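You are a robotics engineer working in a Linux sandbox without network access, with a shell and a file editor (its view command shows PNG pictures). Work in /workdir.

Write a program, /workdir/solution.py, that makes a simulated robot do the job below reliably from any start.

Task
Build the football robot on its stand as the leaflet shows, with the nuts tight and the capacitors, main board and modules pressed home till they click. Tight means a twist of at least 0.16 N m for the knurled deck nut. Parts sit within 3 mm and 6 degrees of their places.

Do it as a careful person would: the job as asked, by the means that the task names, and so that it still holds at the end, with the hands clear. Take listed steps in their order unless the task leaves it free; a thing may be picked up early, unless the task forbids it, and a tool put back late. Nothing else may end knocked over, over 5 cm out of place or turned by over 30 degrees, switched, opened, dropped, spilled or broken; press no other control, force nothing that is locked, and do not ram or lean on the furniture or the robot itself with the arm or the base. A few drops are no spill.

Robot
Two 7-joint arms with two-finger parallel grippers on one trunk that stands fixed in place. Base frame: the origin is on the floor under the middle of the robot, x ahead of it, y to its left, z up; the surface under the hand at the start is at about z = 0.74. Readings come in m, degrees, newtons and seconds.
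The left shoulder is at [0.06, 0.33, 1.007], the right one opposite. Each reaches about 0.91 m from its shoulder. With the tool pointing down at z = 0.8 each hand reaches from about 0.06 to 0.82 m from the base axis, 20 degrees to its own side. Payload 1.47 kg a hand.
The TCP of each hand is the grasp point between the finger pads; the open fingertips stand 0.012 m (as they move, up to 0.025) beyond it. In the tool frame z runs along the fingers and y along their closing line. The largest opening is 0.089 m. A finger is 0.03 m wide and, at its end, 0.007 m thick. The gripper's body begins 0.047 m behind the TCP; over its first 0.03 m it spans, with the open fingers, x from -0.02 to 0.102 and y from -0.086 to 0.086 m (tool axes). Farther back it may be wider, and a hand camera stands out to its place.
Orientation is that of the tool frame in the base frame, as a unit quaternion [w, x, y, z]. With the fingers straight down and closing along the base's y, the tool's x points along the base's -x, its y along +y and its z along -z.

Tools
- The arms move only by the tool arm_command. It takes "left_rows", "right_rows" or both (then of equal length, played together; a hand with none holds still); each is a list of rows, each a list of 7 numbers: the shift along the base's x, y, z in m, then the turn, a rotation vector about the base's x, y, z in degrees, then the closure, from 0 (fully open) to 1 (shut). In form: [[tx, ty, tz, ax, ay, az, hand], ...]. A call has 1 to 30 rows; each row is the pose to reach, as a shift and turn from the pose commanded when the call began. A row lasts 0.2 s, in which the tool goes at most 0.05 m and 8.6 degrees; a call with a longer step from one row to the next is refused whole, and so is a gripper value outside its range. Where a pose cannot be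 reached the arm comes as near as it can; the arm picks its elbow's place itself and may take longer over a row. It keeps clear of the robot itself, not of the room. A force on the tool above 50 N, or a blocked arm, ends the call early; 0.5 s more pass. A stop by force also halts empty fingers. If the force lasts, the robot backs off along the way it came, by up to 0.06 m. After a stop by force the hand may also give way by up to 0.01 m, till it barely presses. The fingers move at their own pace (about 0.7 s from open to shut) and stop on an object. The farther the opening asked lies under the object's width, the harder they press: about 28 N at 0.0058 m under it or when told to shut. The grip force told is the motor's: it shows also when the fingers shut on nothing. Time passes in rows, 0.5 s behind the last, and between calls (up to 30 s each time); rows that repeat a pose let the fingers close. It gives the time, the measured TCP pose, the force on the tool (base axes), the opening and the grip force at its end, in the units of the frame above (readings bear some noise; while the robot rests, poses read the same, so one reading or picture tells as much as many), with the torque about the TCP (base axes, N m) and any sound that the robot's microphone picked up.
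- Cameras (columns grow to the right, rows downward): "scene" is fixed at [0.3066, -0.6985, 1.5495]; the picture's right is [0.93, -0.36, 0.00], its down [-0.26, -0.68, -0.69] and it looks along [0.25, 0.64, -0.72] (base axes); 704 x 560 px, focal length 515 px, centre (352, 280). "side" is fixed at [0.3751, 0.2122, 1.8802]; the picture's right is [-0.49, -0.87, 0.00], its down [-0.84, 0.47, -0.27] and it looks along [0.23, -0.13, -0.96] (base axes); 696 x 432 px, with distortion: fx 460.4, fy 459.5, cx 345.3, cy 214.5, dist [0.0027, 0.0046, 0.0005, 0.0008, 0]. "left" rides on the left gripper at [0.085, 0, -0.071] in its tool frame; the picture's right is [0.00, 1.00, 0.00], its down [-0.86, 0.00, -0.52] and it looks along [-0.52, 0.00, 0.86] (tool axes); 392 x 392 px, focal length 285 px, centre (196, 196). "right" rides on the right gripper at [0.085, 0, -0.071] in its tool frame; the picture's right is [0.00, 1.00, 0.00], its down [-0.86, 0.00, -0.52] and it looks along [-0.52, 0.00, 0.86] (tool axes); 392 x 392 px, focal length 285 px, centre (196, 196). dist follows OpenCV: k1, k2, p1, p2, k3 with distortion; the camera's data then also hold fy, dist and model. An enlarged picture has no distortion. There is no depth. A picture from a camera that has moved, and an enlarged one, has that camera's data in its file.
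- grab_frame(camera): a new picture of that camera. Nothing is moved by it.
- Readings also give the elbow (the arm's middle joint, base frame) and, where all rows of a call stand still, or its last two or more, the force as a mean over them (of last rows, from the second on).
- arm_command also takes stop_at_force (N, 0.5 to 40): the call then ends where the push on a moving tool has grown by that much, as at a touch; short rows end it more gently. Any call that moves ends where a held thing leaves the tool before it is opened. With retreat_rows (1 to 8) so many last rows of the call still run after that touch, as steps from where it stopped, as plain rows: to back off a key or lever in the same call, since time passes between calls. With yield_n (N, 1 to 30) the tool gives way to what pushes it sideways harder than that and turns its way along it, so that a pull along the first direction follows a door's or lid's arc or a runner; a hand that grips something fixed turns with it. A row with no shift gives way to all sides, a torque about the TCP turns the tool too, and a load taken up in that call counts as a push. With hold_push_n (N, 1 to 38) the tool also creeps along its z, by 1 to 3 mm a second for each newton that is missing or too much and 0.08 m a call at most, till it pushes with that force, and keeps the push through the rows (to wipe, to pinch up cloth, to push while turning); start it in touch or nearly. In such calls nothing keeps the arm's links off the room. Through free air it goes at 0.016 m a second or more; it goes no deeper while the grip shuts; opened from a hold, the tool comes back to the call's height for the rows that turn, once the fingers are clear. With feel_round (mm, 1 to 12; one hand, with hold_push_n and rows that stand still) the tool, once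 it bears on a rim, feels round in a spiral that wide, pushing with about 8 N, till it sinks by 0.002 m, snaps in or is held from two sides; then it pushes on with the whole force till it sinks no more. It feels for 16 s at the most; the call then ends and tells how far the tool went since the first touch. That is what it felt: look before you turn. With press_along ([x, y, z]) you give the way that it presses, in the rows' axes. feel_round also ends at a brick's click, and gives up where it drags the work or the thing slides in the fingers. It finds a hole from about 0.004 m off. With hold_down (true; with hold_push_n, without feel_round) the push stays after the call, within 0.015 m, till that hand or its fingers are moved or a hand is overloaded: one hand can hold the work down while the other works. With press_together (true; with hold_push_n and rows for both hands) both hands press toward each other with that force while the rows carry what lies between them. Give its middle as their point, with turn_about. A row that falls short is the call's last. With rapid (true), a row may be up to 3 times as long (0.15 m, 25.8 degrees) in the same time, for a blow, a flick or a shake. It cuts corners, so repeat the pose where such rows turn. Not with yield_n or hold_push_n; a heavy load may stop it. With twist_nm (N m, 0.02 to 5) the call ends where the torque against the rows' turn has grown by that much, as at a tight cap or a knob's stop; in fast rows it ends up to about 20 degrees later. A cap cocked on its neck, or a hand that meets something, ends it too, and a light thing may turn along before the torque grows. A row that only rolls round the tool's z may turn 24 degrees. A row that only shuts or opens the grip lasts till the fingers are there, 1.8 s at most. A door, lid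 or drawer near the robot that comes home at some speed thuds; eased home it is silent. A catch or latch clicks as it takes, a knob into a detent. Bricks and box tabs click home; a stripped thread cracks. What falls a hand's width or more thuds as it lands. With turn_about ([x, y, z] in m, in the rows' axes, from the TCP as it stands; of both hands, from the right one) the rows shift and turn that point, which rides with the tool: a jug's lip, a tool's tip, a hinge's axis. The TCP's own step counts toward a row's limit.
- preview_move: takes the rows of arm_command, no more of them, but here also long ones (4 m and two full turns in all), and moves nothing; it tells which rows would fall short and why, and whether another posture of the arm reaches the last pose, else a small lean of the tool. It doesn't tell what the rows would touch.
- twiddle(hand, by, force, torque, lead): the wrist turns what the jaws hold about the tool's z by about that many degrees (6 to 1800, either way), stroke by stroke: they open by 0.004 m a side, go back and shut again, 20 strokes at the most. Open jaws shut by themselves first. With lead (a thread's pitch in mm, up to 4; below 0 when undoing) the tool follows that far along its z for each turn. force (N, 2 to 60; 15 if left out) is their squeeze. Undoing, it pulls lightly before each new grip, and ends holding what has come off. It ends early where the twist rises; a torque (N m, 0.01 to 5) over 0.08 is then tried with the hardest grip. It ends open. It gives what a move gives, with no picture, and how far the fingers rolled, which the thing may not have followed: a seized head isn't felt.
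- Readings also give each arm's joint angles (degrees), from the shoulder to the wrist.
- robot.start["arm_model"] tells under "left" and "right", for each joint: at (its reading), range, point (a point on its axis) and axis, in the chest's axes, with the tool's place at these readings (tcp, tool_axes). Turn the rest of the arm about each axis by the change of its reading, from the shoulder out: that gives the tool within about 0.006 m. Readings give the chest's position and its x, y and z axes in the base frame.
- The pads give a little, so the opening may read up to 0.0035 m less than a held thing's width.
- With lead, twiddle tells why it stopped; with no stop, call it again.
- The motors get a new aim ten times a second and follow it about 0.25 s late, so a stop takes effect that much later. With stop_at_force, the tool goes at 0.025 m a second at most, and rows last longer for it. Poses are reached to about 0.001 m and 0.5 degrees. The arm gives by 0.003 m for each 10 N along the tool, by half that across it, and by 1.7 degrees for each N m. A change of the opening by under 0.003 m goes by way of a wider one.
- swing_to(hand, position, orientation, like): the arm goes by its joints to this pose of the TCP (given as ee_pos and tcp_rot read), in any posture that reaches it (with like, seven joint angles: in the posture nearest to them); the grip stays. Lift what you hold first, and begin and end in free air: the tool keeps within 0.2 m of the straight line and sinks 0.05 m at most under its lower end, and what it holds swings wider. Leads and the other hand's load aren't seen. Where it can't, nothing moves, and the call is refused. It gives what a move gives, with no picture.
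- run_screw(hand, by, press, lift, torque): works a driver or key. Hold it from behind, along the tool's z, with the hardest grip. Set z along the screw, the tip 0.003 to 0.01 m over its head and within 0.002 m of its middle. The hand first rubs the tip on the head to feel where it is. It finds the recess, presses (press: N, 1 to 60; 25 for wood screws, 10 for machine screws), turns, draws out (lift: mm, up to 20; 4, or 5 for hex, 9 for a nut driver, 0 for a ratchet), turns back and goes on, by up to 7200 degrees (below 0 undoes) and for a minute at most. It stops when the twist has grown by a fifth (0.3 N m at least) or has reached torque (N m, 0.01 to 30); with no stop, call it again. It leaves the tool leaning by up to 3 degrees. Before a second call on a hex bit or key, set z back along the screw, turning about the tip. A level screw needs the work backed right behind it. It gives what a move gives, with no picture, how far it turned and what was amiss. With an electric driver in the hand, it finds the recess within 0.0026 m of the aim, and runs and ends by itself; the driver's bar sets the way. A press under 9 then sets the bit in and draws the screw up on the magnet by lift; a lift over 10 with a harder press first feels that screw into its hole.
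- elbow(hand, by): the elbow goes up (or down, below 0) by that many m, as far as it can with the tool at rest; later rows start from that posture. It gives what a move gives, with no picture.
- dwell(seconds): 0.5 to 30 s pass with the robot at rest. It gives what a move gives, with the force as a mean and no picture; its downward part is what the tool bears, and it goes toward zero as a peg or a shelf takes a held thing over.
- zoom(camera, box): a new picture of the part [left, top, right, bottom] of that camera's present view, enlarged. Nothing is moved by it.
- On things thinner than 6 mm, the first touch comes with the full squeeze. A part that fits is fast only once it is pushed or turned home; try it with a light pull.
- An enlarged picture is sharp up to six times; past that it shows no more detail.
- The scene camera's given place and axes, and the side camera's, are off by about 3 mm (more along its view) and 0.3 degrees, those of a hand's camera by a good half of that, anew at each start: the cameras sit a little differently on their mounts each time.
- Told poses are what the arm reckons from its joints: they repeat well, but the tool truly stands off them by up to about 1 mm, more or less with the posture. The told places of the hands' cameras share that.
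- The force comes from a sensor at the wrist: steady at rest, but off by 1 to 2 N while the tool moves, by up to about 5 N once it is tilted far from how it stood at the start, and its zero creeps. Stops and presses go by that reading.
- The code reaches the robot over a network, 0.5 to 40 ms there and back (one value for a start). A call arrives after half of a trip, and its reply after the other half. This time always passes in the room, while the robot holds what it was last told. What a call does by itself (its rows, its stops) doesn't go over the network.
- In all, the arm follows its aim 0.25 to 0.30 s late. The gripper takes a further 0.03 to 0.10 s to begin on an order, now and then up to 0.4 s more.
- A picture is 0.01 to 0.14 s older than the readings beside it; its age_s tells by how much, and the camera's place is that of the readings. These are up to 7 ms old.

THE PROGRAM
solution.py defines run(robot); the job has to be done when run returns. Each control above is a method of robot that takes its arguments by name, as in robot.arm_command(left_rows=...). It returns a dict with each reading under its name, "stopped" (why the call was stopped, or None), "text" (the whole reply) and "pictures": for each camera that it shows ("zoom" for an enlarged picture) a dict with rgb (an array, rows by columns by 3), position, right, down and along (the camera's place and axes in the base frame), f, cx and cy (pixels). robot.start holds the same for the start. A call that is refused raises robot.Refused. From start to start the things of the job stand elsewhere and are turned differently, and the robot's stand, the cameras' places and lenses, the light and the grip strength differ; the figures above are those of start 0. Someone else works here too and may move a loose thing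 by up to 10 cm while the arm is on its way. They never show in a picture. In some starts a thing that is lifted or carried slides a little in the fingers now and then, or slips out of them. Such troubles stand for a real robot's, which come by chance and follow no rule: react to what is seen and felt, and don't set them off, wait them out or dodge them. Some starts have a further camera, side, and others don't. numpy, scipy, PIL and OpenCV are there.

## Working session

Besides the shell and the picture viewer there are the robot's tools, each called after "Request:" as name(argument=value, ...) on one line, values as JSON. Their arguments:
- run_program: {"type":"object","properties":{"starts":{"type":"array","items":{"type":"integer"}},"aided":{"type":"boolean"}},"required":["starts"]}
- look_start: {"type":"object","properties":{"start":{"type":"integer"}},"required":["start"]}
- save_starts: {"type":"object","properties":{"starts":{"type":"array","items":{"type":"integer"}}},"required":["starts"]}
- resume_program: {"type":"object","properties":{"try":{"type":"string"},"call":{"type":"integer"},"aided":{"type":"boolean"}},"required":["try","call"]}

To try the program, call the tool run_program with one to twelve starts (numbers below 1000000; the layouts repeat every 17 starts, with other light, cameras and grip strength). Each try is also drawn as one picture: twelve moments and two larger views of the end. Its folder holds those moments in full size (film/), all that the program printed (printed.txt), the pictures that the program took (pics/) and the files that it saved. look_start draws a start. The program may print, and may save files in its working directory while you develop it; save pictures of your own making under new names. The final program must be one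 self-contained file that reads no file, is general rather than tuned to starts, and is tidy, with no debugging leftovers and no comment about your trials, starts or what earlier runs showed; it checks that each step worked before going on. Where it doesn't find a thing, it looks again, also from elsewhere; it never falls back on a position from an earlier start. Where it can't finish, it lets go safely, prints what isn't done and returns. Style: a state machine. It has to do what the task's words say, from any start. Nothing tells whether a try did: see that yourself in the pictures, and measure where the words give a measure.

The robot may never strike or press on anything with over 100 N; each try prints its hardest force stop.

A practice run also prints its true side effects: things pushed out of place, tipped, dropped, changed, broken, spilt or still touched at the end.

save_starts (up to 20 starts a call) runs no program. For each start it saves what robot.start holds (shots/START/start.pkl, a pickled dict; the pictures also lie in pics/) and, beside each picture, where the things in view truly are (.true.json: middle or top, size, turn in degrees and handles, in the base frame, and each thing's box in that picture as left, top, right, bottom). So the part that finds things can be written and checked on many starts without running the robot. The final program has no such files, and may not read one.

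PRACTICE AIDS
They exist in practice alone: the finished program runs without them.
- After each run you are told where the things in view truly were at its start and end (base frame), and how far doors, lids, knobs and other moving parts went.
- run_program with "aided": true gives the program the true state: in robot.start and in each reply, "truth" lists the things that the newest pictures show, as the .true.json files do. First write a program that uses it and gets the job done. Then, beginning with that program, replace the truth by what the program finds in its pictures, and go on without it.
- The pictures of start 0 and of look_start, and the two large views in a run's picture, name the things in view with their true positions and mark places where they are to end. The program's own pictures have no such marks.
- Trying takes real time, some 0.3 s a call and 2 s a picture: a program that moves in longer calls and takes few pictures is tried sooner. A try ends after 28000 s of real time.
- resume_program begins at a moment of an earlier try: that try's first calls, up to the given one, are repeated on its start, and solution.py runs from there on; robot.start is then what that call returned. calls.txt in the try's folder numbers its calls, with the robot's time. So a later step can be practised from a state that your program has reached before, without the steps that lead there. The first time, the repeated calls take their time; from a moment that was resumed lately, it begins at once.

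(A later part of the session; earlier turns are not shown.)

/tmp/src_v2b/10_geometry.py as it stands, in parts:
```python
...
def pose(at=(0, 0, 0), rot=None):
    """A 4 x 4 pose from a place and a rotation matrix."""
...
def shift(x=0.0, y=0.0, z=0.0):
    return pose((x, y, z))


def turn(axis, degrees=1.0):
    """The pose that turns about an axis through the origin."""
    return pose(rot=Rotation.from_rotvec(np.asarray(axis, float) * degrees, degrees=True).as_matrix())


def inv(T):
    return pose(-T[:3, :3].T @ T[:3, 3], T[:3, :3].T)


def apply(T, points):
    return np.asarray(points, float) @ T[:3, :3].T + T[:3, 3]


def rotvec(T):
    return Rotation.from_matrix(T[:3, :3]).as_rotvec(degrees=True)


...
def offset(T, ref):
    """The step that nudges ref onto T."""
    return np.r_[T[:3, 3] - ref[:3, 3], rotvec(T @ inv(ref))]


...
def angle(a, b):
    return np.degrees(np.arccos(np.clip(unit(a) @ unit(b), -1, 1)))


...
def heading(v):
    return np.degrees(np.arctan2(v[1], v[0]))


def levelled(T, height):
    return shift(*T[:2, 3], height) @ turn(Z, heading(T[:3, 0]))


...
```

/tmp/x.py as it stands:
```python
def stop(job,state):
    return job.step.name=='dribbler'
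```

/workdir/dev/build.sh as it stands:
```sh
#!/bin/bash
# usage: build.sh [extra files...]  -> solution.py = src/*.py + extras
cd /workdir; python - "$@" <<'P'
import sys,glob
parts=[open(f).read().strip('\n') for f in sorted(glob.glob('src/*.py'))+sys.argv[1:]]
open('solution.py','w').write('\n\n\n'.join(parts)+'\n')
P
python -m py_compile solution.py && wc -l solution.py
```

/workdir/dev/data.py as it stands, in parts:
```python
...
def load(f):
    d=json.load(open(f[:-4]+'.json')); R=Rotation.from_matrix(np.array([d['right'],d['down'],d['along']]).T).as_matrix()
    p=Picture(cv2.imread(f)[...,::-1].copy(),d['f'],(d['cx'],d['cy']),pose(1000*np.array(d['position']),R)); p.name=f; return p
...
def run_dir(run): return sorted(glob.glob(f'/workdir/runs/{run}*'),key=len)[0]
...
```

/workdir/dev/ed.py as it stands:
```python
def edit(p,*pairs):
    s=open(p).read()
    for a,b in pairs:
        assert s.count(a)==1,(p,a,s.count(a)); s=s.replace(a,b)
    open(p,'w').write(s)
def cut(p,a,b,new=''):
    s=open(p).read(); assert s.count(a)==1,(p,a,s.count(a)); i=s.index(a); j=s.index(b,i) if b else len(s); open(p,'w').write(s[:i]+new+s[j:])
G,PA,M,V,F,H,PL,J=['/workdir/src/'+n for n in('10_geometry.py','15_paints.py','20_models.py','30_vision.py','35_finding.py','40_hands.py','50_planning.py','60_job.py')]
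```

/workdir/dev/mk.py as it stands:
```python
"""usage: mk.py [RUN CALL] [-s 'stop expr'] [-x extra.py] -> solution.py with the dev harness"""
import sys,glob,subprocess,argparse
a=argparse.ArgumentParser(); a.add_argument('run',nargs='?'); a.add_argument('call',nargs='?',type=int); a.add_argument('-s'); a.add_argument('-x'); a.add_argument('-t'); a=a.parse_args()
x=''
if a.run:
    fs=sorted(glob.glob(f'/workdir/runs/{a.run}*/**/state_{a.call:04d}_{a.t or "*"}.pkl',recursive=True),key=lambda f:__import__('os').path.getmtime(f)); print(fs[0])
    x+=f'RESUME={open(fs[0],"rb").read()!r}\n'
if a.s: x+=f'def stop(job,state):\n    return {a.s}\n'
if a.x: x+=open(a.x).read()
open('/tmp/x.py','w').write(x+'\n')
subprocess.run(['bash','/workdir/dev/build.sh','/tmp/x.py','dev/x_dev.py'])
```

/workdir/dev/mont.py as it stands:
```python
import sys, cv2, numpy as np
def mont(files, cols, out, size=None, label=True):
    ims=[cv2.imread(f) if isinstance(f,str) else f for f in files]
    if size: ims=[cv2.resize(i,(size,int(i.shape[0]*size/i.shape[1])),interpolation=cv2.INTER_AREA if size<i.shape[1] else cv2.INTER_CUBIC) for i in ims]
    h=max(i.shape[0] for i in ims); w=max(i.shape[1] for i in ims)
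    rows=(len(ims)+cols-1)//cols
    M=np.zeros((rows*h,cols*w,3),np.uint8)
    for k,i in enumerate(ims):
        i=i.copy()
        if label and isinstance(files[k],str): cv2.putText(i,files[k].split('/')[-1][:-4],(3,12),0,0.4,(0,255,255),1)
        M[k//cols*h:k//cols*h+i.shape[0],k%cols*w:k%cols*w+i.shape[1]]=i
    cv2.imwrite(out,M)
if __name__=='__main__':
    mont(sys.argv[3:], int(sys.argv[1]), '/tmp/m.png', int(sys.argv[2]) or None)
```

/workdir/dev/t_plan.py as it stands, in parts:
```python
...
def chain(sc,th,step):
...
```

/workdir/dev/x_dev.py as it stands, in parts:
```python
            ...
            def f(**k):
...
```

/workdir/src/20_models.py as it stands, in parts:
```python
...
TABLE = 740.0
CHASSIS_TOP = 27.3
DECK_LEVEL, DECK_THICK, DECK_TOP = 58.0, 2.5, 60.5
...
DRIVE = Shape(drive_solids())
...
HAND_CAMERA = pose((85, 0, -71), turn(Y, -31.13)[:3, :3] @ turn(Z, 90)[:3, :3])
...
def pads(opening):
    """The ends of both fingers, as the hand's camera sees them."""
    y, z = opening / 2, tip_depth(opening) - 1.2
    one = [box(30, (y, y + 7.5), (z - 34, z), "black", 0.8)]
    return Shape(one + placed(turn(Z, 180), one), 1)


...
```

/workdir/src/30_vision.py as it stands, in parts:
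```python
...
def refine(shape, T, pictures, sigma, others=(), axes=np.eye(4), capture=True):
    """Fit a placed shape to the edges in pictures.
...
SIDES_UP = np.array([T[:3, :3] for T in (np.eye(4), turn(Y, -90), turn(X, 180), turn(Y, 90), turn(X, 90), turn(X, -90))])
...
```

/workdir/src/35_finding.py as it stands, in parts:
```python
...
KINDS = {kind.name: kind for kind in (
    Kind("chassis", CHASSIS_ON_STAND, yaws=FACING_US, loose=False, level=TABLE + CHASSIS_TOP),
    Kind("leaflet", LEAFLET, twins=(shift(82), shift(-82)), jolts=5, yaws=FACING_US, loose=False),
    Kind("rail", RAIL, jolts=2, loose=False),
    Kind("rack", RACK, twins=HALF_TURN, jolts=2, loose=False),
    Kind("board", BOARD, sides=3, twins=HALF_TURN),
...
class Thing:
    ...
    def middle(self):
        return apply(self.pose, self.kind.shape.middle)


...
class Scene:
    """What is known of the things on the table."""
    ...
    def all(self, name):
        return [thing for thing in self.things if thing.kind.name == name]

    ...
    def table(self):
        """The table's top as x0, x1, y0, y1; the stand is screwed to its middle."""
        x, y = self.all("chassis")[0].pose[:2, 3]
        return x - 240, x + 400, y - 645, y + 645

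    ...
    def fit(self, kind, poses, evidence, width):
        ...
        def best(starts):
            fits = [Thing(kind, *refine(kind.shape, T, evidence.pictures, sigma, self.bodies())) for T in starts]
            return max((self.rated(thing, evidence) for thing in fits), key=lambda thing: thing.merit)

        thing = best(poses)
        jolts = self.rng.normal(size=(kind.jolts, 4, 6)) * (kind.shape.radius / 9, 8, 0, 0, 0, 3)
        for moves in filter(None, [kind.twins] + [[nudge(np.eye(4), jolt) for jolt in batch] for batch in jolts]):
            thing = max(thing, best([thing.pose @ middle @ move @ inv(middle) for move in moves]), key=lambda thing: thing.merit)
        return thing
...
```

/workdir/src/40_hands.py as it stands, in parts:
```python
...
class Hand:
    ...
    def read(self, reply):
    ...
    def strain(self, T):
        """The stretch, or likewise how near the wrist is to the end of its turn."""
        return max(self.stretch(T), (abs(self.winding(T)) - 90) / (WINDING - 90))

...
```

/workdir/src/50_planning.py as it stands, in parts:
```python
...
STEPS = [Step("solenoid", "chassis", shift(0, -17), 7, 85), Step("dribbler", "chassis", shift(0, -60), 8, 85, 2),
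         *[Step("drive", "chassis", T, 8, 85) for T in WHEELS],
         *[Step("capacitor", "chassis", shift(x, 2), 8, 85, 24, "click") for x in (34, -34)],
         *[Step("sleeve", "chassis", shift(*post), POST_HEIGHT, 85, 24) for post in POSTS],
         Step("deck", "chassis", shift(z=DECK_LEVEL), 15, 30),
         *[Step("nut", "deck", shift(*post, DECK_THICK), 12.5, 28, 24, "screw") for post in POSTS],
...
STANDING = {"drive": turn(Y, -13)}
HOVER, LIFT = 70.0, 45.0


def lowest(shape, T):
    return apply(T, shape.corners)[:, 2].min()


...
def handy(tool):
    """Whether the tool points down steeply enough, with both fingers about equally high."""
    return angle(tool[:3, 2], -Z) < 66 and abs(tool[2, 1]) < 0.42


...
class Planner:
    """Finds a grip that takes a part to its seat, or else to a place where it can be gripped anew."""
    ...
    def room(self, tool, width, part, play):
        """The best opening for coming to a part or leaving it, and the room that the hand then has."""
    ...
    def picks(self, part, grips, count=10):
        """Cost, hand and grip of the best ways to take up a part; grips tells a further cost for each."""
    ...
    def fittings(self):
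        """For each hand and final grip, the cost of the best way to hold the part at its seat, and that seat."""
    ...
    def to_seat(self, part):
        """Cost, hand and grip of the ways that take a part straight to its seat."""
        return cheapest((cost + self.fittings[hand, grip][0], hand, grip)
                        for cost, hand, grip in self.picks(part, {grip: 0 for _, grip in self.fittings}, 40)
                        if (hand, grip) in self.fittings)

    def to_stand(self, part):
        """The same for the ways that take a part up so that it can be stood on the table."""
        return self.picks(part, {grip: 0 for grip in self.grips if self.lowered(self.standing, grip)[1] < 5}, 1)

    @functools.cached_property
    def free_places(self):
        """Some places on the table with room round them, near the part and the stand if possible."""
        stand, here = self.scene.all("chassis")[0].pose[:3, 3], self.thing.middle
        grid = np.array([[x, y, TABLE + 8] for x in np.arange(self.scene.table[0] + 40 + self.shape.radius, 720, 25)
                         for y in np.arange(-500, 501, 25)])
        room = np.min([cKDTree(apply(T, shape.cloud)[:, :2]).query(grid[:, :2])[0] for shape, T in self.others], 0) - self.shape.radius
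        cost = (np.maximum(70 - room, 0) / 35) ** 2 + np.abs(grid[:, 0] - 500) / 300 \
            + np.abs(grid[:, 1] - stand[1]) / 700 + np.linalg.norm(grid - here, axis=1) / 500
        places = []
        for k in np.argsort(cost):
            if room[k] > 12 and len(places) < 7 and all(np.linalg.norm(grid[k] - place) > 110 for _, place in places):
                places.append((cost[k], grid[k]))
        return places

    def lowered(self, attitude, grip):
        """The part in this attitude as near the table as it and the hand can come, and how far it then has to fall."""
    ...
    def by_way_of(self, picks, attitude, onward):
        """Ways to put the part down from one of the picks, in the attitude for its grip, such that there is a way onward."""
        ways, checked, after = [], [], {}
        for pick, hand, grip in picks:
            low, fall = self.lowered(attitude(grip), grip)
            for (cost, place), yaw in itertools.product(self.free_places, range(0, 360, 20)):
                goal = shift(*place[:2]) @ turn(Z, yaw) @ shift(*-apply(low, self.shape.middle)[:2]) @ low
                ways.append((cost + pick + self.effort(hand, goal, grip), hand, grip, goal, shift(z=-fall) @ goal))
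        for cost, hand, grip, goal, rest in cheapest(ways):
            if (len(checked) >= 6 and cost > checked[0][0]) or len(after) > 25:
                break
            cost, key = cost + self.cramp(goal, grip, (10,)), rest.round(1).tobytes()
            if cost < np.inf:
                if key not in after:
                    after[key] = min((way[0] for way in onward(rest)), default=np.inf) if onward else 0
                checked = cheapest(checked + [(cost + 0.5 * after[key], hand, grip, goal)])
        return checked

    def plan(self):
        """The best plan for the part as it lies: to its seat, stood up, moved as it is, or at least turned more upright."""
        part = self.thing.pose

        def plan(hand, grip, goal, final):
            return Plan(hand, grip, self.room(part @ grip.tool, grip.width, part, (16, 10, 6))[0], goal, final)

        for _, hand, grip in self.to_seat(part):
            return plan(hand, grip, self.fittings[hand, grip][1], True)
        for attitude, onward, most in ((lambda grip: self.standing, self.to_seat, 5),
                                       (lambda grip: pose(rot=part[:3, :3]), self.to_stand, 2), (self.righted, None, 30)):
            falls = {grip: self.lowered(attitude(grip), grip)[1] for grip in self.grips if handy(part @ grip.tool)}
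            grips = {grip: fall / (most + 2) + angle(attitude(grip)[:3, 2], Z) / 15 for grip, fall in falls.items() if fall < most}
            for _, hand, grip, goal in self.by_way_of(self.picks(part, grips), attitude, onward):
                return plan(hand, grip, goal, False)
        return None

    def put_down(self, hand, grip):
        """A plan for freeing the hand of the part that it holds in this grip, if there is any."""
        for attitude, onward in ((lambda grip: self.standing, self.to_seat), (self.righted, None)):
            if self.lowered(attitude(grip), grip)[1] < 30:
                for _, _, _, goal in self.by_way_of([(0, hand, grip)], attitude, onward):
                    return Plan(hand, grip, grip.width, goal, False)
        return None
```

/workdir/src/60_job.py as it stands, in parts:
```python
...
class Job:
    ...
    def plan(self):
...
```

```bash
cd /workdir && grep -h " down " runs/016_start*/log.txt | awk '{print $3}' | tr '\n' ' '; echo; grep -h -A1 "CALIBRATE" runs/016_start*/log.txt | head -20; cat > /tmp/c.py <<'P'
exec(open('/workdir/dev/data.py').read())
for run in ['016_start1','016_start2','016_start3','016_start4']:
    d=pickle.load(open(sorted(glob.glob(run_dir(run)+'/state_*CHOOSE.pkl'))[0],'rb'))
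    for k,name in enumerate(('left','right')):
        p=load(f'{run_dir(run)}/pics/000_{name}.png'); tool=p.pose@inv(HAND_CAMERA)
        fits=[refine(pads(88.8), pose(a*p.pose[:3,2])@tool,[p],(2,2,2,.01,.01,.01)) for a in (-4,-2,0,2,4)]
        seen,b=max(fits,key=lambda f:f[1]); print(run,name,round(b,2),offset(inv(seen)@p.pose,HAND_CAMERA)[:3],offset(HAND_CAMERA@d['mounts'][k],HAND_CAMERA), 'chassis z',d['things'][0][1][2,3].round(1))
P
python /tmp/c.py
cat > /tmp/d.py <<'P'
__name__='x'; exec(open('/workdir/dev/t_plan.py').read())
sc=Scene(); sc.things=[Thing(KINDS[n],T) for n,T in pickle.load(open('/tmp/009_start17.pkl','rb'))]
for st in STEPS[:2]:
    t=sc.all(st.name)[0]; t.pose=sc.all('chassis')[0].pose@st.seat; t.seated=st
for th in sc.all('drive'): print(th.middle.round(0),rotvec(th.pose),th.pose[2,:3],lowest(DRIVE,th.pose))
th=[t for t in sc.all('drive')][0]
for st in STEPS[2:6]:
    P=Planner(sc,hands,th,st,()); part=th.pose
    print(len(P.fittings),len(P.to_stand(part)))
    falls = {grip: P.lowered(P.standing, grip)[1] for grip in P.grips if handy(part @ grip.tool)}
    grips={g:f/7 for g,f in falls.items() if f<5}; picks=P.picks(part,grips); print(len(grips),[(round(c,2),h.name,g.width,round(angle((P.standing@g.tool)[:3,2],-Z))) for c,h,g in picks])
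    print(len(P.by_way_of(picks,lambda g:P.standing,P.to_seat)),len(P.by_way_of(picks,lambda g:P.standing,None)))
P
python /tmp/d.py
```

```text
1.18 0.30 -0.34 -0.26 -0.78 0.30 0.42 0.20 -0.34 -0.12 -0.25 0.92 6.47 6.39 6.55 2.72 5.25 5.04 0.54 2.12 -0.25 2.16 1.40 2.29 1.04 -0.47 -0.60 1.45 1.23 34.69 -0.61 6.73 1.16 0.03 -0.28 -0.18 0.34 0.34 0.19 -0.07 1.97 43.71 76.15 0.56 6.60 6.48 13.64 1.80 5.03 5.21 0.40 
38 CALIBRATE solenoid t256 r52
    [array([-0.6 ,  0.87,  1.6 , -0.08, -0.03, -0.02]), array([ 0.84, -0.94,  1.19, -0.02,  0.13,  0.04])] [ 534.79 -100.15  768.29] -89.96632182701228
--
37 CALIBRATE solenoid t244 r50
     58 trouble row 1 steps farther than a row can; nothing moved
--
37 CALIBRATE solenoid t247 r50
    [array([-0.84, -1.29,  0.74,  0.01, -0.12, -0.01]), array([-0.15, -1.63, -1.77, -0.13, -0.08, -0.08])] [535.94 -49.88 765.8 ] -90.09635232731883
--
37 CALIBRATE solenoid t242 r50
    [array([ 0.11,  0.43,  2.66, -0.07,  0.05, -0.1 ]), array([-0.27, -1.11,  0.18,  0.04, -0.04,  0.08])] [585.64 -50.02 767.39] -89.85860366134204
016_start1 left 0.55 [-2.72 -0.72  1.71] [-1.57 -0.6   0.92  0.03 -0.08 -0.  ] chassis z 768.3
016_start1 right 0.48 [-0.36  0.89  1.08] [ 0.19  0.84  1.51 -0.13 -0.02 -0.04] chassis z 768.3
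[789. 403. 760.] [-95.31 -55.08 -87.44] [ 1.    0.   -0.09] 741.105020428011
[434. 408. 760.] [ 83.77 -53.08  86.61] [1.   0.03 0.06] 736.8154323049076
[411. 253. 760.] [-57.05 -82.34 -53.07] [ 1.    0.01 -0.09] 740.2725403636949
[507.  42. 771.] [ -20.98    3.87 -178.31] [ 0.23 -0.04  0.97] 741.3181061391612
2 0
7 []
0 0
3 0
7 []
0 0
7 0
7 []
0 0
8 0
7 []
0 0Traceback (most recent call last):
  File "/tmp/c.py", line 3, in <module>
    d=pickle.load(open(sorted(glob.glob(run_dir(run)+'/state_*CHOOSE.pkl'))[0],'rb'))
                       ~~~~~~~~~~~~~~~~~~~~~~~~~~~~~~~~~~~~~~~~~~~~~~~~~~~~^^^
IndexError: list index out of range
```

```bash
cd /workdir && ls shots | tr '\n' ' '; cat > /tmp/c.py <<'P'
exec(open('/workdir/dev/data.py').read())
out=[]; seen_=set()
for f in sorted(glob.glob('/workdir/shots/*/pics/000_left.png')+glob.glob('/workdir/runs/*/pics/000_left.png')):
    n=f.split('/')[3].split('start')[-1].split('_')[0]
    if n in seen_ or not n.isdigit(): continue
    seen_.add(n); row=[]
    for name in ('left','right'):
        p=load(f.replace('left',name)); tool=p.pose@inv(HAND_CAMERA)
        fits=[refine(pads(88.8), pose(a*p.pose[:3,2])@tool,[p],(2,2,2,.01,.01,.01)) for a in (-4,-2,0,2,4)]
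        seen,b=max(fits,key=lambda f:f[1]); row.append(np.r_[offset(inv(seen)@p.pose,HAND_CAMERA)[:3],b]); out.append(row[-1])
    print(n,*row)
print(np.mean(out,0),np.std(out,0),len(out))
P
python /tmp/c.py
```

```text
0 1 10 11 12 13 14 15 16 2 3 4 5 6 7 8 9 0 [ 0.55  1.02 -0.16  0.52] [ 0.05 -0.63 -1.02  0.48]
13 [ 0.44 -0.21 -0.57  0.52] [0.3  0.43 0.66 0.55]
1 [-2.72 -0.72  1.71  0.55] [-0.36  0.89  1.08  0.48]
2 [-2.63 -0.41 -0.42  0.48] [ 0.75  1.22 -1.59  0.51]
4 [-2.05  0.16  1.24  0.49] [ 0.59 -0.71  0.19  0.54]
5 [-0.85  0.34  0.04  0.53] [-0.21  1.72 -0.29  0.53]
7 [ 1.17 -2.01 -2.22  0.47] [ 1.29 -0.95  2.84  0.55]
17 [-2.12 -0.67  0.65  0.48] [-1.29 -0.08  0.31  0.53]
18 [ 1.41 -0.77  0.86  0.53] [ 0.47 -0.98 -2.3   0.47]
19 [-4.08 -1.1   2.95  0.57] [-0.79  1.43  0.87  0.55]
20 [-2.36 -0.67  3.83  0.6 ] [-0.13 -0.67 -1.48  0.48]
21 [-2.7   1.56  2.01  0.57] [-0.91  0.35  0.99  0.5 ]
22 [ 0.79 -0.7   2.53  0.59] [ 0.73 -1.59  0.05  0.52]
23 [-1.78  0.71 -1.26  0.47] [ 0.77  1.03 -0.1   0.48]
24 [ 0.95  0.67 -0.69  0.51] [ 0.65 -0.66  0.23  0.5 ]
25 [ 0.38 -0.93 -2.73  0.49] [-0.58  0.64  1.9   0.52]
3 [ 1.1  -1.22 -1.19  0.5 ] [ 2.25 -0.95 -3.71  0.46]
8 [-0.97  0.89  1.94  0.53] [-0.95 -0.33  1.89  0.55]
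10 [ 0.22  0.8  -0.04  0.51] [-0.55 -0.2  -0.04  0.52]
11 [-0.97  0.28 -0.5   0.51] [ 0.28 -1.1  -0.39  0.49]
12 [ 1.39 -1.   -2.96  0.48] [-1.19 -0.78  1.41  0.56]
14 [-1.81  1.12 -0.54  0.47] [-2.23  1.16  2.08  0.52]
15 [-2.31 -1.23  2.23  0.56] [-1.08  0.12  2.53  0.5 ]
16 [-0.52 -1.52 -0.74  0.47] [0.12 1.22 2.44 0.48]
6 [-1.34 -0.56  0.16  0.5 ] [ 0.37 -1.    0.03  0.51]
9 [ 0.14 -1.47 -3.12  0.5 ] [0.18 0.44 0.33 0.53]
[-0.43 -0.15  0.23  0.51] [1.32 0.94 1.66 0.03] 52
```

```bash
cd /workdir && python - <<'P'
import json,glob
for n in range(17):
    T={}
    for f in glob.glob(f'shots/{n}/pics/*.true.json'):
        d=json.load(open(f)); d=d if isinstance(d,list) else d.get('things',d)
        for t in d: T.setdefault(t['name'],set()).add(t['centre'][2])
    print(n,{k:v for k,v in T.items() if k in('kicker solenoid','deck plate','knurled deck nut','main board')})
P
grep -h -E " chassis [01]\." runs/016_start*/log.txt | awk '{print}' | sed 's/\[/ /;s/\]/ /' | awk '{printf "%s ",$6}'; grep -h "    chassis \[" runs/016*/log.txt
```

```text
0 {'kicker solenoid': {0.754}, 'deck plate': {0.747}, 'knurled deck nut': {0.747}}
1 {'kicker solenoid': {0.754}, 'deck plate': {0.747}, 'knurled deck nut': {0.747}}
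2 {'kicker solenoid': {0.754}, 'deck plate': {0.747}, 'knurled deck nut': {0.747}}
3 {'kicker solenoid': {0.754}, 'deck plate': {0.747}, 'knurled deck nut': {0.747}}
4 {'kicker solenoid': {0.754}, 'deck plate': {0.747}, 'knurled deck nut': {0.747}}
5 {'kicker solenoid': {0.754}, 'deck plate': {0.747}, 'knurled deck nut': {0.747}}
6 {'kicker solenoid': {0.754}, 'deck plate': {0.747}, 'knurled deck nut': {0.747}}
7 {'kicker solenoid': {0.754}, 'deck plate': {0.747}, 'knurled deck nut': {0.747}}
8 {'kicker solenoid': {0.754}, 'deck plate': {0.747}, 'knurled deck nut': {0.747}}
9 {'kicker solenoid': {0.754}, 'deck plate': {0.747}, 'knurled deck nut': {0.747}}
10 {'kicker solenoid': {0.754}, 'deck plate': {0.747}, 'knurled deck nut': {0.747}}
11 {'kicker solenoid': {0.754}, 'deck plate': {0.747}, 'knurled deck nut': {0.747}}
12 {'kicker solenoid': {0.754}, 'deck plate': {0.747}, 'knurled deck nut': {0.747}}
13 {'kicker solenoid': {0.754}, 'deck plate': {0.747}, 'knurled deck nut': {0.747}}
14 {'kicker solenoid': {0.754}, 'deck plate': {0.747}, 'knurled deck nut': {0.747}}
15 {'kicker solenoid': {0.754}, 'deck plate': {0.747}, 'knurled deck nut': {0.747}}
16 {'kicker solenoid': {0.754}, 'deck plate': {0.747}, 'knurled deck nut': {0.747}}
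1.39 0.04 0.29 0.09 0.14 -0.08 0.01 0.2 0.11 0.1 0.03 0.07 0.17 0. 1.32 1.36 -0.16 -0.1 0.11 0.08 -0.08 -0.09 -0.14 -0.03 0.1 0.07 -0.01 0.42 0.55 -0. 1.36 1.16 0.04 0.07 0.09 -0.04 -0.01 0.02 -0.08 0. 0.02 -0.03 0.07 0.06 0.     chassis [ 535.52 -100.31  768.29] -90.0795523400565
    chassis [ 536.17 -100.4   768.29] -93.66503912324895
    chassis [534.35 -49.64 765.8 ] -89.2221961908127
    chassis [584.96 -51.21 767.39] -88.7022033659837
    chassis [584.06 -51.96 767.39] -89.85450395771123
```

```bash
cd /workdir && python - <<'P'
import pickle,collections
for run in ('016_start1','016_start4'):
    c=pickle.load(open(f'runs/{run}/cams.pkl','rb')); z=collections.defaultdict(collections.Counter)
    for n in sorted(c):
        for t in c[n]['truth']: z[t['name']][(t['centre'][2],t['size'][2] if 'size' in t else None,t.get('top'))]+=1
    for k,v in z.items(): print(k,v.most_common(3))
print(c[n]['truth'][0])
P
```

```text
drive unit [((0.792, 0.064, None), 721), ((0.759, 0.064, None), 322), ((0.768, 0.064, None), 16)]
kicker solenoid [((0.782, 0.028, None), 232), ((0.754, 0.028, None), 35), ((0.794, 0.028, None), 2)]
dribbler head [((0.795, 0.054, None), 223), ((0.767, 0.054, None), 44), ((0.811, 0.054, None), 2)]
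spacer sleeve [((0.778, 0.058, None), 471), ((0.797, 0.058, None), 330), ((0.823, 0.058, None), 3)]
deck plate [((0.747, 0.015, None), 178), ((0.833, 0.015, None), 80), ((0.834, 0.015, None), 9)]
battery pack [((0.757, 0.11, None), 255), ((0.795, 0.11, None), 4), ((0.823, 0.11, None), 4)]
kicker capacitor [((0.765, 0.05, None), 269), ((0.793, 0.05, None), 265), ((0.809, 0.05, None), 3)]
knurled deck nut [((0.747, 0.014, None), 594), ((0.836, 0.014, None), 207), ((0.856, 0.014, None), 4)]
drive unit [((0.792, 0.064, None), 658), ((0.759, 0.064, None), 249), ((0.77, 0.064, None), 53)]
kicker solenoid [((0.782, 0.028, None), 211), ((0.754, 0.028, None), 35), ((0.796, 0.028, None), 2)]
dribbler head [((0.795, 0.054, None), 202), ((0.767, 0.054, None), 44), ((0.811, 0.054, None), 2)]
spacer sleeve [((0.778, 0.058, None), 426), ((0.797, 0.058, None), 312), ((0.876, 0.058, None), 4)]
deck plate [((0.747, 0.015, None), 167), ((0.833, 0.015, None), 70), ((0.834, 0.015, None), 9)]
battery pack [((0.795, 0.11, None), 242), ((0.823, 0.11, None), 4), ((0.84, 0.11, None), 1)]
kicker capacitor [((0.793, 0.05, None), 257), ((0.765, 0.05, None), 235), ((0.809, 0.05, None), 4)]
knurled deck nut [((0.747, 0.014, None), 565), ((0.836, 0.014, None), 171), ((0.856, 0.014, None), 6)]
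{'name': 'drive unit', 'centre': [0.552, 0.006, 0.792], 'size': [0.04, 0.057, 0.064], 'yaw': 121.0, 'tilt': 0, 'foot_top_z': [0.76, 0.824]}
```

```bash
cd /workdir && python - <<'P'
exec(open('/workdir/dev/ed.py').read())
edit(M,('CHASSIS_TOP = 27.3','CHASSIS_TOP = 28.0'))
edit(F,('''key=lambda thing: thing.merit)
        return thing

    @staticmethod
    def rated''','''key=lambda thing: thing.merit)
        thing.pose = thing.pose if kind.loose else levelled(thing.pose, kind.level)
        return thing

    @staticmethod
    def rated'''))
P
cat > /tmp/d.py <<'P'
__name__='x'; exec(open('/workdir/dev/t_plan.py').read())
sc=Scene(); sc.things=[Thing(KINDS[n],T) for n,T in pickle.load(open('/tmp/009_start17.pkl','rb'))]
for st in STEPS[:2]:
    t=sc.all(st.name)[0]; t.pose=sc.all('chassis')[0].pose@st.seat; t.seated=st
th=[t for t in sc.all('drive')][0]
st=STEPS[2]; p=Planner(sc,hands,th,st,()).plan(); th.pose=p.goal
for st in STEPS[2:3]:
    P=Planner(sc,hands,th,st,()); part=th.pose
    print(len(P.fittings),len(P.to_stand(part)))
    for (h,g),(c,T) in P.fittings.items(): print(h.name,rotvec(g.tool),c,h.strain(T@g.tool))
    falls = {grip: P.lowered(P.standing, grip)[1] for grip in P.grips if handy(part @ grip.tool)}
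    grips={g:f/7 for g,f in falls.items() if f<5}; picks=P.picks(part,grips); print(len(grips),[(round(c,2),h.name,g.width,round(angle((P.standing@g.tool)[:3,2],-Z))) for c,h,g in picks])
    print(len(P.by_way_of(picks,lambda g:P.standing,P.to_seat)),len(P.by_way_of(picks,lambda g:P.standing,None)))
    for c,h,g,goal in P.by_way_of(picks,lambda g:P.standing,None): print(c,h.name,goal[:3,3],heading(goal[:3,0]),len(P.to_seat(goal)))
P
python /tmp/d.py
```

```text
2 1
right [127.28 127.28  -0.  ] 0.7007913297542676 0.8147809098256311
right [-120.95 -120.95  -12.71] 0.3146587307648627 0.5720494430778672
7 [(np.float64(0.21), 'left', 56.6, 59), (np.float64(0.5), 'left', 56.6, 47), (np.float64(0.5), 'left', 56.6, 47), (np.float64(0.92), 'left', 56.6, 35), (np.float64(0.92), 'left', 56.6, 35), (np.float64(1.51), 'left', 56.6, 23)]
0 6
2.449883935962558 left [522.59 502.93 742.7 ] -100.0 0
2.449891735799662 left [524.87 498.98 742.7 ] 160.0 0
2.449901936765458 left [524.36 498.09 742.7 ] 140.0 0
2.449952641302377 left [523.56 502.58 742.7 ] -120.00000000000001 0
2.47686545824866 left [524.36 498.09 742.7 ] 140.0 0
2.47686545824866 left [524.87 498.98 742.7 ] 160.0 0
```

```bash
cd /workdir && python - <<'P'
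exec(open('/workdir/dev/ed.py').read())
edit(PL,('''    def to_stand(self, part):
        """The same for the ways that take a part up so that it can be stood on the table."""
        return self.picks(part, {grip: 0 for grip in self.grips if self.lowered(self.standing, grip)[1] < 5}, 1)
''','''    def seating_cost(self, part):
        return min((cost for cost, _, _ in self.to_seat(part)), default=ROUNDABOUT)

    def standing_cost(self, part):
        """The cost of taking a part up so that it can be stood on the table."""
        return min((cost for cost, _, _ in self.picks(part, self.standing_grips, 1)), default=np.inf)

    @functools.cached_property
    def standing_grips(self):
        return {grip: 0 for grip in self.grips if self.lowered(self.standing, grip)[1] < 5}
'''),
('HOVER, LIFT = 70.0, 45.0\n','HOVER, LIFT = 70.0, 45.0\nROUNDABOUT = 9.0    # the cost of having to put a part down once more\n'),
('''"""Some places on the table with room round them, near the part and the stand if possible."""''','''"""Some places on either side of the stand with room round them, near the part if possible."""'''),
('''            if room[k] > 12 and len(places) < 7 and all(np.linalg.norm(grid[k] - place) > 110 for _, place in places):
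''','''            same_side = [place for _, place in places if (place[1] > stand[1]) == (grid[k, 1] > stand[1])]
            if room[k] > 12 and len(same_side) < 4 and all(np.linalg.norm(grid[k] - place) > 110 for place in same_side):
'''),
('''in the attitude for its grip, such that there is a way onward."""''','''in the attitude for its grip; onward tells the cost from there."""'''),
('or len(after) > 25:','or sum(cost < ROUNDABOUT for cost in after.values()) > 25:'),
('''min((way[0] for way in onward(rest)), default=np.inf) if onward else 0''','''onward(rest) if onward else 0'''),
('''((lambda grip: self.standing, self.to_seat, 5),
                                       (lambda grip: pose(rot=part[:3, :3]), self.to_stand, 2), (self.righted, None, 30)):''','''((lambda grip: self.standing, self.seating_cost, 5),
                                       (lambda grip: pose(rot=part[:3, :3]), self.standing_cost, 2), (self.righted, None, 30)):'''),
('((lambda grip: self.standing, self.to_seat), (self.righted, None))','((lambda grip: self.standing, self.seating_cost), (self.righted, None))'))
P
python dev/t_plan.py 009_start{17,18,19,20} > /tmp/pa.txt 2>&1 & python dev/t_plan.py 009_start{21,22,23,24,25} > /tmp/pb.txt 2>&1; wait; cat /tmp/pa.txt /tmp/pb.txt | cut -c1-330 | grep -v -E "^  [a-z]+  \[[^]]*\]$" | grep -v -E "^  drive  \[[^]]*\] fall -?0 \[[^]]*\]$"; cat /tmp/pa.txt /tmp/pb.txt | grep -o -E " t[0-9.]+\]" | tr -d ' t]' | sort -n | tail -5
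```

```text
009_start17
  drive  [l w57 tilt 95>95 lean 13>13 room 8.0>8.0 s 1.0>0.1 t1.7] fall 0 [l w57 tilt 95>13 lean 35>47 room 8.0>8.0 s 0.1>0.0 t4.4] fall 0 [r w36 tilt 13>0 lean 13>0 room 8.0>4.8 s 0.4>0.8 t0.1]
009_start18
  battery  [r w18 tilt 91>91 lean 17>17 room 5.6>7.9 s 0.7>0.1 t1.3] fall -0 [r w18 tilt 91>0 lean 43>48 room 3.6>8.0 s 0.3>0.0 t1.7] fall 0 [r w18 tilt 0>0 lean 0>0 room 8.0>5.5 s 0.0>0.5 t0.5]
009_start19
  nut  [r w23 tilt 0>0 lean 12>12 room 5.6>5.2 s 0.5>0.0 t7.7] fall 0 [l w23 tilt 0>0 lean 0>0 room 5.8>4.2 s 0.7>0.4 t1.1]
009_start20
  drive  [l w57 tilt 96>96 lean 1>1 room 8.0>8.0 s 0.4>0.0 t0.8] fall 0 [l w57 tilt 96>13 lean 36>47 room 8.0>8.0 s 0.2>0.1 t1.6] fall 0 [l w36 tilt 13>0 lean 13>0 room 8.0>4.8 s 0.2>0.9 t0.1]
009_start21
  nut  [r w23 tilt 0>0 lean 24>24 room 5.8>5.4 s 0.9>0.0 t5.5] fall 0 [r w23 tilt 0>0 lean 0>0 room 5.8>4.2 s 0.0>0.6 t1.1]
009_start22
009_start23
  nut  [r w23 tilt 90>90 lean 54>54 room 4.5>4.2 s 0.9>0.0 t3.5] fall 0 [r w23 tilt 90>0 lean 42>48 room 1.7>2.0 s 0.7>0.0 t7.4] fall 4 [l w23 tilt 0>0 lean 0>0 room 5.8>4.2 s 0.7>0.2 t1.2]
009_start24
  capacitor  [r w22 tilt 1>0 lean 23>24 room 8.0>8.0 s 0.9>0.0 t4.8] fall 0 [r w22 tilt 0>0 lean 0>0 room 8.0>2.6 s 0.0>0.7 t0.6]
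009_start25
  gyro  [r w23 tilt 0>0 lean 12>12 room 6.6>6.1 s 1.0>0.0 t1.3] fall 0 [r w23 tilt 0>0 lean 0>0 room 6.7>1.8 s 0.0>0.1 t0.0]
4.4
4.8
5.5
7.4
7.7
```

```bash
cd /workdir && cat > dev/t_plan2.py <<'P'
__name__='x'; exec(open('/workdir/dev/t_plan.py').read())
run=sys.argv[1]; rng=np.random.default_rng(int(run[-2:]))
sc=Scene(); sc.things=[Thing(KINDS[n],T) for n,T in pickle.load(open(f'/tmp/{run}.pkl','rb'))]; done=set()
for step in STEPS:
    th=[t for t in sc.all(step.name) if not t.seated]
    if not th: continue
    th=th[0]
    if step.name not in done:
        done.add(step.name); T0=th.pose
        for side in range(1,6 if not th.kind.shape.round else 3):
            if step.name in('deck','board') and side!=2: continue
            th.pose=T0; place=Planner(sc,hands,th,step,()).free_places[rng.integers(6)][1]
            T=turn(Z,rng.uniform(0,360))@pose(rot=SIDES_UP[side]); T=shift(*(place-apply(T,th.kind.shape.middle)))@T; th.pose=shift(z=TABLE-lowest(th.kind.shape,T))@T
            print(' ',step.name,side,chain(sc,th,step),flush=True)
    th.pose=sc.all(step.host)[0].pose@step.seat; th.seated=step
P
(python dev/t_plan2.py 009_start18 > /tmp/pa.txt 2>&1 & python dev/t_plan2.py 009_start24 > /tmp/pb.txt 2>&1 &) ; python dev/mk.py; rm -rf /tmp/src_v3; cp -r src /tmp/src_v3
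```

```text
2113 solution.py
```

Request:
run_program(starts=[2,3,5,6,7,8,9,10,11,12,14,15], aided=true)

```text
start 2: the simulator could not run this start; take another

start 3: the simulator could not run this start; take another

start 5: the simulator could not run this start; take another

start 6: the simulator could not run this start; take another

start 7: the simulator could not run this start; take another

start 8: the simulator could not run this start; take another

start 9: the program ran to its end; ended at 3174 s after 1068 calls; force stops 0; side effects: none; picture: runs/021_start9/film.png
truly, at the start (base frame, m): drive unit middle [0.619, 0.476, 0.759], turned -87.0 degrees; drive unit middle [0.431, 0.649, 0.759], turned -173.0 degrees; drive unit middle [0.423, 0.349, 0.759], turned -109.0 degrees; drive unit middle [0.472, 0.127, 0.759], turned 62.0 degrees; kicker solenoid middle [0.556, -0.096, 0.754], turned 97.0 degrees; dribbler head middle [0.583, -0.4, 0.767], turned 6.0 degrees; spacer sleeve middle [0.783, -0.074, 0.778], turned -85.0 degrees; spacer sleeve middle [0.788, -0.129, 0.778], turned -85.0 degrees; spacer sleeve middle [0.793, -0.184, 0.778], turned -85.0 degrees; deck plate middle [0.72, 0.298, 0.747], turned -84.0 degrees; battery pack middle [0.631, -0.144, 0.795], turned -25.0 degrees; kicker capacitor middle [0.486, -0.281, 0.765], turned -37.0 degrees; kicker capacitor middle [0.546, -0.186, 0.765], turned 173.0 degrees; knurled deck nut middle [0.634, -0.311, 0.747], turned 67.0 degrees; knurled deck nut middle [0.485, -0.154, 0.747], turned -178.0 degrees; knurled deck nut middle [0.69, -0.242, 0.747], turned -172.0 degrees
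truly, at the end (base frame, m): drive unit middle [0.6, 0.044, 0.792], turned -122.0 degrees; drive unit middle [0.602, 0.158, 0.792], turned 120.0 degrees; drive unit middle [0.684, 0.144, 0.792], turned 42.0 degrees; drive unit middle [0.682, 0.053, 0.792], turned -46.0 degrees; kicker solenoid middle [0.607, 0.1, 0.782], turned -91.0 degrees; dribbler head middle [0.575, 0.102, 0.795], turned -91.0 degrees; spacer sleeve middle [0.66, 0.1, 0.797], turned -82.0 degrees; spacer sleeve middle [0.644, 0.024, 0.797], turned -59.0 degrees; spacer sleeve middle [0.646, 0.175, 0.797], turned 148.0 degrees; deck plate middle [0.644, 0.1, 0.833], turned -91.0 degrees; battery pack middle [0.703, 0.099, 0.823], turned -91.0 degrees; kicker capacitor middle [0.638, 0.134, 0.793], turned 9.0 degrees; kicker capacitor middle [0.636, 0.066, 0.793], turned 166.0 degrees; knurled deck nut middle [0.643, 0.024, 0.836], turned -104.0 degrees; knurled deck nut middle [0.66, 0.1, 0.836], turned -39.0 degrees; knurled deck nut middle [0.646, 0.176, 0.836], turned 88.0 degrees
insert: the solenoid does not go in
align: stopped in row 12 (left hand): the held thing left the tool; the commanded pose is now the measured one
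pick: the nut has slipped out
stage: stopped in row 11 (right hand): the held thing left the tool; the commanded pose is now the measured one
calls 1068 real 4408 {'arm_command': 2447, 'grab_frame': 2, 'zoom': 399, 'elbow': 19, 'swing_to': 9, 'twiddle': 585} cpu 363 left 0

start 10: the simulator could not run this start; take another

start 11: the simulator could not run this start; take another

start 12: the simulator could not run this start; take another

start 14: the simulator could not run this start; take another

start 15: the simulator could not run this start; take another
```

```bash
cd /workdir; ls -la runs/ | grep 021; ls runs/021_start2 | head; cat /tmp/pa.txt /tmp/pb.txt | cut -c1-400; free -m
```

```text
drwxr-xr-x  4 agent agent  4096 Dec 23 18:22 021_start10
drwxr-xr-x  4 agent agent  4096 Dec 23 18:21 021_start11
drwxr-xr-x  4 agent agent  4096 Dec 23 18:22 021_start12
drwxr-xr-x  4 agent agent  4096 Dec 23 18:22 021_start14
drwxr-xr-x  4 agent agent  4096 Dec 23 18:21 021_start15
drwxr-xr-x  4 agent agent  4096 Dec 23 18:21 021_start2
drwxr-xr-x  4 agent agent  4096 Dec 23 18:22 021_start3
drwxr-xr-x  4 agent agent  4096 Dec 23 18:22 021_start5
drwxr-xr-x  4 agent agent  4096 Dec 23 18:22 021_start6
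drwxr-xr-x  4 agent agent  4096 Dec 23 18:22 021_start7
drwxr-xr-x  4 agent agent  4096 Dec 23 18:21 021_start8
drwxr-xr-x  4 agent agent 32768 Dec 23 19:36 021_start9
log.txt
p_0002.jpg
p_0004.jpg
p_0009.jpg
p_0010.jpg
p_0012.jpg
p_0013.jpg
p_0015.jpg
p_0016.jpg
p_0018.jpg
  solenoid 1  [l w70 tilt 90>0 lean 42>48 room 8.0>4.9 s 0.8>0.0 t0.9] fall 0 [l w26 tilt 0>0 lean 0>0 room 8.0>2.1 s 0.0>0.6 t0.1]
  solenoid 2  [r w70 tilt 180>84 lean 36>60 room 7.1>6.2 s 0.3>0.6 t5.4] fall 0 [r w70 tilt 84>0 lean 36>48 room 8.0>4.9 s 0.6>0.4 t1.1] fall 0 [r w26 tilt 0>0 lean 0>0 room 8.0>2.1 s 0.2>0.0 t0.1]
  solenoid 3  [r w70 tilt 90>90 lean 6>6 room 8.0>8.0 s 0.1>0.3 t1.8] fall 0 [r w70 tilt 90>0 lean 42>48 room 8.0>4.9 s 0.4>0.4 t0.7] fall 0 [r w26 tilt 0>0 lean 0>0 room 8.0>2.1 s 0.2>0.0 t0.1]
  solenoid 4  [r w26 tilt 90>0 lean 54>36 room 8.0>3.3 s 0.6>0.3 t1.6] fall -0 [r w26 tilt 0>0 lean 0>0 room 8.0>2.1 s 0.3>0.0 t0.1]
  solenoid 5  [l w26 tilt 90>0 lean 54>36 room 8.0>3.3 s 0.7>0.2 t1.2] fall 0 [l w26 tilt 0>0 lean 0>0 room 8.0>2.1 s 0.0>0.6 t0.1]
  dribbler 1  NO PLAN [683. 300. 778.] tilt 90 t0.2
  dribbler 2  [l w76 tilt 180>96 lean 24>60 room 4.4>3.4 s 0.5>0.0 t5.3] fall 7 [l w76 tilt 96>0 lean 36>60 room 6.5>8.0 s 0.7>0.0 t0.5] fall 0 [l w16 tilt 0>0 lean 0>0 room 8.0>5.5 s 0.0>0.5 t0.1]
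  dribbler 3  [r w16 tilt 90>0 lean 42>48 room 8.0>8.0 s 0.4>0.4 t1.0] fall 0 [r w16 tilt 0>0 lean 0>0 room 8.0>5.5 s 0.0>0.0 t0.2]
  dribbler 4  [l w76 tilt 90>0 lean 42>48 room 5.1>8.0 s 0.0>0.3 t0.5] fall -0 [l w16 tilt 0>0 lean 0>0 room 8.0>5.5 s 0.0>0.5 t0.1]
  dribbler 5  [l w76 tilt 90>0 lean 30>60 room 6.5>8.0 s 0.6>0.0 t0.5] fall -0 [l w16 tilt 0>0 lean 0>0 room 8.0>5.5 s 0.0>0.5 t0.1]
  drive 1  [r w57 tilt 90>13 lean 30>47 room 8.0>8.0 s 0.3>0.0 t1.1] fall -0 [r w36 tilt 13>0 lean 13>0 room 8.0>4.8 s 0.2>0.3 t0.1]
  drive 2  [l w57 tilt 180>72 lean 48>60 room 4.4>8.0 s 0.5>0.0 t5.5] fall 0 [l w57 tilt 72>13 lean 24>35 room 8.0>8.0 s 0.4>0.7 t5.1] fall -0 [r w36 tilt 13>0 lean 13>0 room 8.0>4.8 s 0.5>0.3 t0.1]
  drive 3  NO PLAN [673. 300. 761.] tilt 90 t0.1
  drive 4  [l w36 tilt 90>13 lean 30>61 room 8.0>8.0 s 0.8>0.4 t1.7] fall -0 [r w36 tilt 13>0 lean 13>0 room 8.0>4.8 s 0.1>0.3 t0.1]
  drive 5  [l w36 tilt 90>90 lean 6>6 room 8.0>8.0 s 0.4>0.1 t1.7] fall 0 [l w36 tilt 90>13 lean 30>61 room 8.0>8.0 s 0.1>0.4 t2.7] fall 0 [r w36 tilt 13>0 lean 13>0 room 8.0>4.8 s 0.2>0.3 t0.1]
  capacitor 1  [l w22 tilt 90>0 lean 42>48 room 3.5>8.0 s 0.0>0.1 t2.9] fall 0 [r w22 tilt 0>0 lean 0>0 room 8.0>2.6 s 0.0>0.1 t0.6]
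  capacitor 2  [r w22 tilt 180>72 lean 48>60 room 5.5>5.3 s 0.6>0.0 t7.8] fall 0 [r w22 tilt 72>0 lean 36>36 room 8.0>8.0 s 0.7>0.3 t2.1] fall 0 [r w22 tilt 0>0 lean 0>0 room 8.0>2.6 s 0.0>0.1 t0.6]
  sleeve 1  [l w13 tilt 90>90 lean 6>6 room 4.1>3.9 s 0.5>0.0 t4.0] fall -0 [l w13 tilt 90>0 lean 42>48 room 2.5>8.0 s 0.2>0.3 t3.0] fall 0 [l w13 tilt 0>0 lean 0>0 room 8.0>5.4 s 0.0>0.8 t1.7]
  sleeve 2  [r w13 tilt 180>72 lean 48>60 room 8.0>1.7 s 0.5>0.0 t8.6] fall 1 [r w13 tilt 72>0 lean 36>36 room 4.0>8.0 s 0.7>0.3 t4.0] fall 0 [r w13 tilt 0>0 lean 0>0 room 8.0>5.5 s 0.0>0.3 t1.7]
  deck 2  NO PLAN [630. 475. 746.] tilt 180 t0.0
  nut 1  [r w23 tilt 90>0 lean 66>24 room 3.7>2.1 s 0.1>0.1 t3.4] fall 2 [r w23 tilt 0>0 lean 0>0 room 5.8>4.2 s 0.0>0.3 t1.3]
  nut 2  [r w23 tilt 180>96 lean 24>60 room 3.5>1.9 s 0.8>0.0 t33.7] fall 12 [r w23 tilt 96>36 lean 0>60 room 8.0>3.4 s 0.0>0.0 t676.0] fall -0 [r w23 tilt 36>0 lean 24>12 room 4.5>5.2 s 0.7>0.0 t3.4] fall 0 [r w23 tilt 0>0 lean 0>0 room 5.8>4.2 s 0.0>0.3 t1.2]
  board 2  [r w56 tilt 180>60 lean 60>60 room 6.2>7.0 s 0.3>0.3 t5.3] fall 0 [r w56 tilt 60>0 lean 24>36 room 8.0>5.8 s 0.4>0.3 t1.5] fall 0 [r w22 tilt 0>0 lean 0>0 room 8.0>5.5 s 0.1>0.0 t0.1]
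  gyro 1  [l w23 tilt 90>0 lean 42>48 room 5.1>2.0 s 0.5>0.0 t2.3] fall 0 [r w23 tilt 0>0 lean 0>0 room 6.7>1.8 s 0.7>0.0 t0.2]
  gyro 2  [l w23 tilt 180>96 lean 24>60 room 4.3>1.9 s 0.3>0.0 t14.2] fall 1 [r w23 tilt 96>0 lean 60>36 room 1.7>4.7 s 0.6>0.2 t3.7] fall 0 [r w23 tilt 0>0 lean 0>0 room 6.7>1.8 s 0.0>0.0 t0.2]
  gyro 3  [l w23 tilt 90>0 lean 42>48 room 5.1>2.0 s 0.3>0.0 t2.6] fall 0 [r w23 tilt 0>0 lean 0>0 room 6.7>1.8 s 0.7>0.0 t0.1]
  gyro 4  [r w23 tilt 90>0 lean 42>48 room 5.1>2.0 s 0.8>0.0 t2.6] fall 0 [r w23 tilt 0>0 lean 0>0 room 6.7>1.8 s 0.0>0.0 t0.1]
  gyro 5  [l w23 tilt 90>0 lean 54>36 room 2.4>4.7 s 0.0>0.2 t4.2] fall 0 [r w23 tilt 0>0 lean 0>0 room 6.7>1.8 s 0.0>0.0 t0.1]
  radio 1  [r w26 tilt 90>0 lean 30>60 room 6.9>2.0 s 0.8>0.0 t3.0] fall 2 [l w26 tilt 0>0 lean 0>0 room 6.9>1.9 s 0.1>0.5 t0.2]
  radio 2  [r w20 tilt 180>96 lean 24>60 room 4.1>2.8 s 0.5>0.0 t12.4] fall 0 [r w20 tilt 96>0 lean 36>60 room 4.4>1.9 s 0.6>0.0 t2.1] fall 5 [r w26 tilt 0>0 lean 0>0 room 6.9>1.9 s 0.0>0.1 t0.1]
  radio 3  [r w26 tilt 90>0 lean 42>48 room 3.8>1.7 s 0.4>0.4 t2.6] fall 1 [r w26 tilt 0>0 lean 0>0 room 6.9>1.9 s 0.0>0.1 t0.1]
  radio 4  [l w20 tilt 90>90 lean 6>6 room 8.0>8.0 s 0.0>0.1 t4.5] fall 0 [l w20 tilt 90>0 lean 54>36 room 3.8>4.6 s 0.4>0.2 t4.3] fall 0 [r w26 tilt 0>0 lean 0>0 room 6.9>1.9 s 0.0>0.1 t0.2]
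  radio 5  [r w20 tilt 90>0 lean 54>36 room 3.8>4.6 s 0.0>0.2 t2.4] fall 0 [r w26 tilt 0>0 lean 0>0 room 6.9>1.9 s 0.0>0.1 t0.1]
  battery 1  [r w18 tilt 90>0 lean 42>48 room 3.9>8.0 s 0.0>0.2 t2.1] fall 0 [r w18 tilt 0>0 lean 0>0 room 8.0>5.5 s 0.0>0.5 t0.4]
  battery 2  [r w18 tilt 180>60 lean 60>60 room 5.8>8.0 s 0.4>0.1 t8.2] fall -0 [r w18 tilt 60>0 lean 48>12 room 8.0>5.5 s 0.9>0.4 t0.5]
  battery 3  [l w18 tilt 90>0 lean 42>48 room 3.9>8.0 s 0.0>0.3 t4.3] fall 0 [l w35 tilt 0>0 lean 12>12 room 8.0>5.5 s 0.0>0.8 t0.6]
  battery 4  [l w35 tilt 90>0 lean 30>60 room 8.0>8.0 s 0.8>0.0 t5.4] fall 0 [l w35 tilt 0>0 lean 12>12 room 8.0>5.5 s 0.2>0.8 t0.6]
  battery 5  [l w35 tilt 90>0 lean 42>48 room 5.1>8.0 s 0.4>0.0 t4.9] fall 0 [r w35 tilt 0>0 lean 12>12 room 8.0>5.5 s 0.6>0.2 t0.6]
  solenoid 1  [r w70 tilt 90>0 lean 42>48 room 8.0>4.9 s 0.9>0.0 t0.8] fall 0 [r w26 tilt 0>0 lean 0>0 room 8.0>2.1 s 0.0>0.8 t0.0]
  solenoid 2  [r w70 tilt 180>84 lean 36>60 room 7.1>6.2 s 0.9>0.0 t5.5] fall 0 [r w70 tilt 84>0 lean 24>60 room 8.0>3.2 s 0.7>0.0 t0.4] fall 0 [r w26 tilt 0>0 lean 0>0 room 8.0>2.1 s 0.2>0.5 t0.1]
  solenoid 3  [r w70 tilt 90>0 lean 42>48 room 8.0>1.7 s 0.3>0.2 t0.4] fall 4 [r w26 tilt 0>0 lean 0>0 room 8.0>2.1 s 0.0>0.5 t0.1]
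  solenoid 4  [l w26 tilt 90>0 lean 54>36 room 8.0>3.3 s 0.5>0.1 t0.9] fall 0 [l w26 tilt 0>0 lean 0>0 room 8.0>2.1 s 0.1>0.5 t0.1]
  solenoid 5  [r w26 tilt 90>0 lean 30>60 room 8.0>1.8 s 0.8>0.1 t1.1] fall 1 [r w26 tilt 0>0 lean 0>0 room 8.0>2.1 s 0.0>0.5 t0.1]
Traceback (most recent call last):
  File "/workdir/dev/t_plan2.py", line 12, in <module>
    th.pose=T0; place=Planner(sc,hands,th,step,()).free_places[rng.integers(6)][1]
                      ~~~~~~~~~~~~~~~~~~~~~~~~~~~~~~~~~~~~~~~~^^^^^^^^^^^^^^^^^
IndexError: list index out of range
               total        used        free      shared  buff/cache   available
Mem:            3984         351        3634          13         223        3633
Swap:              0           0           0
```

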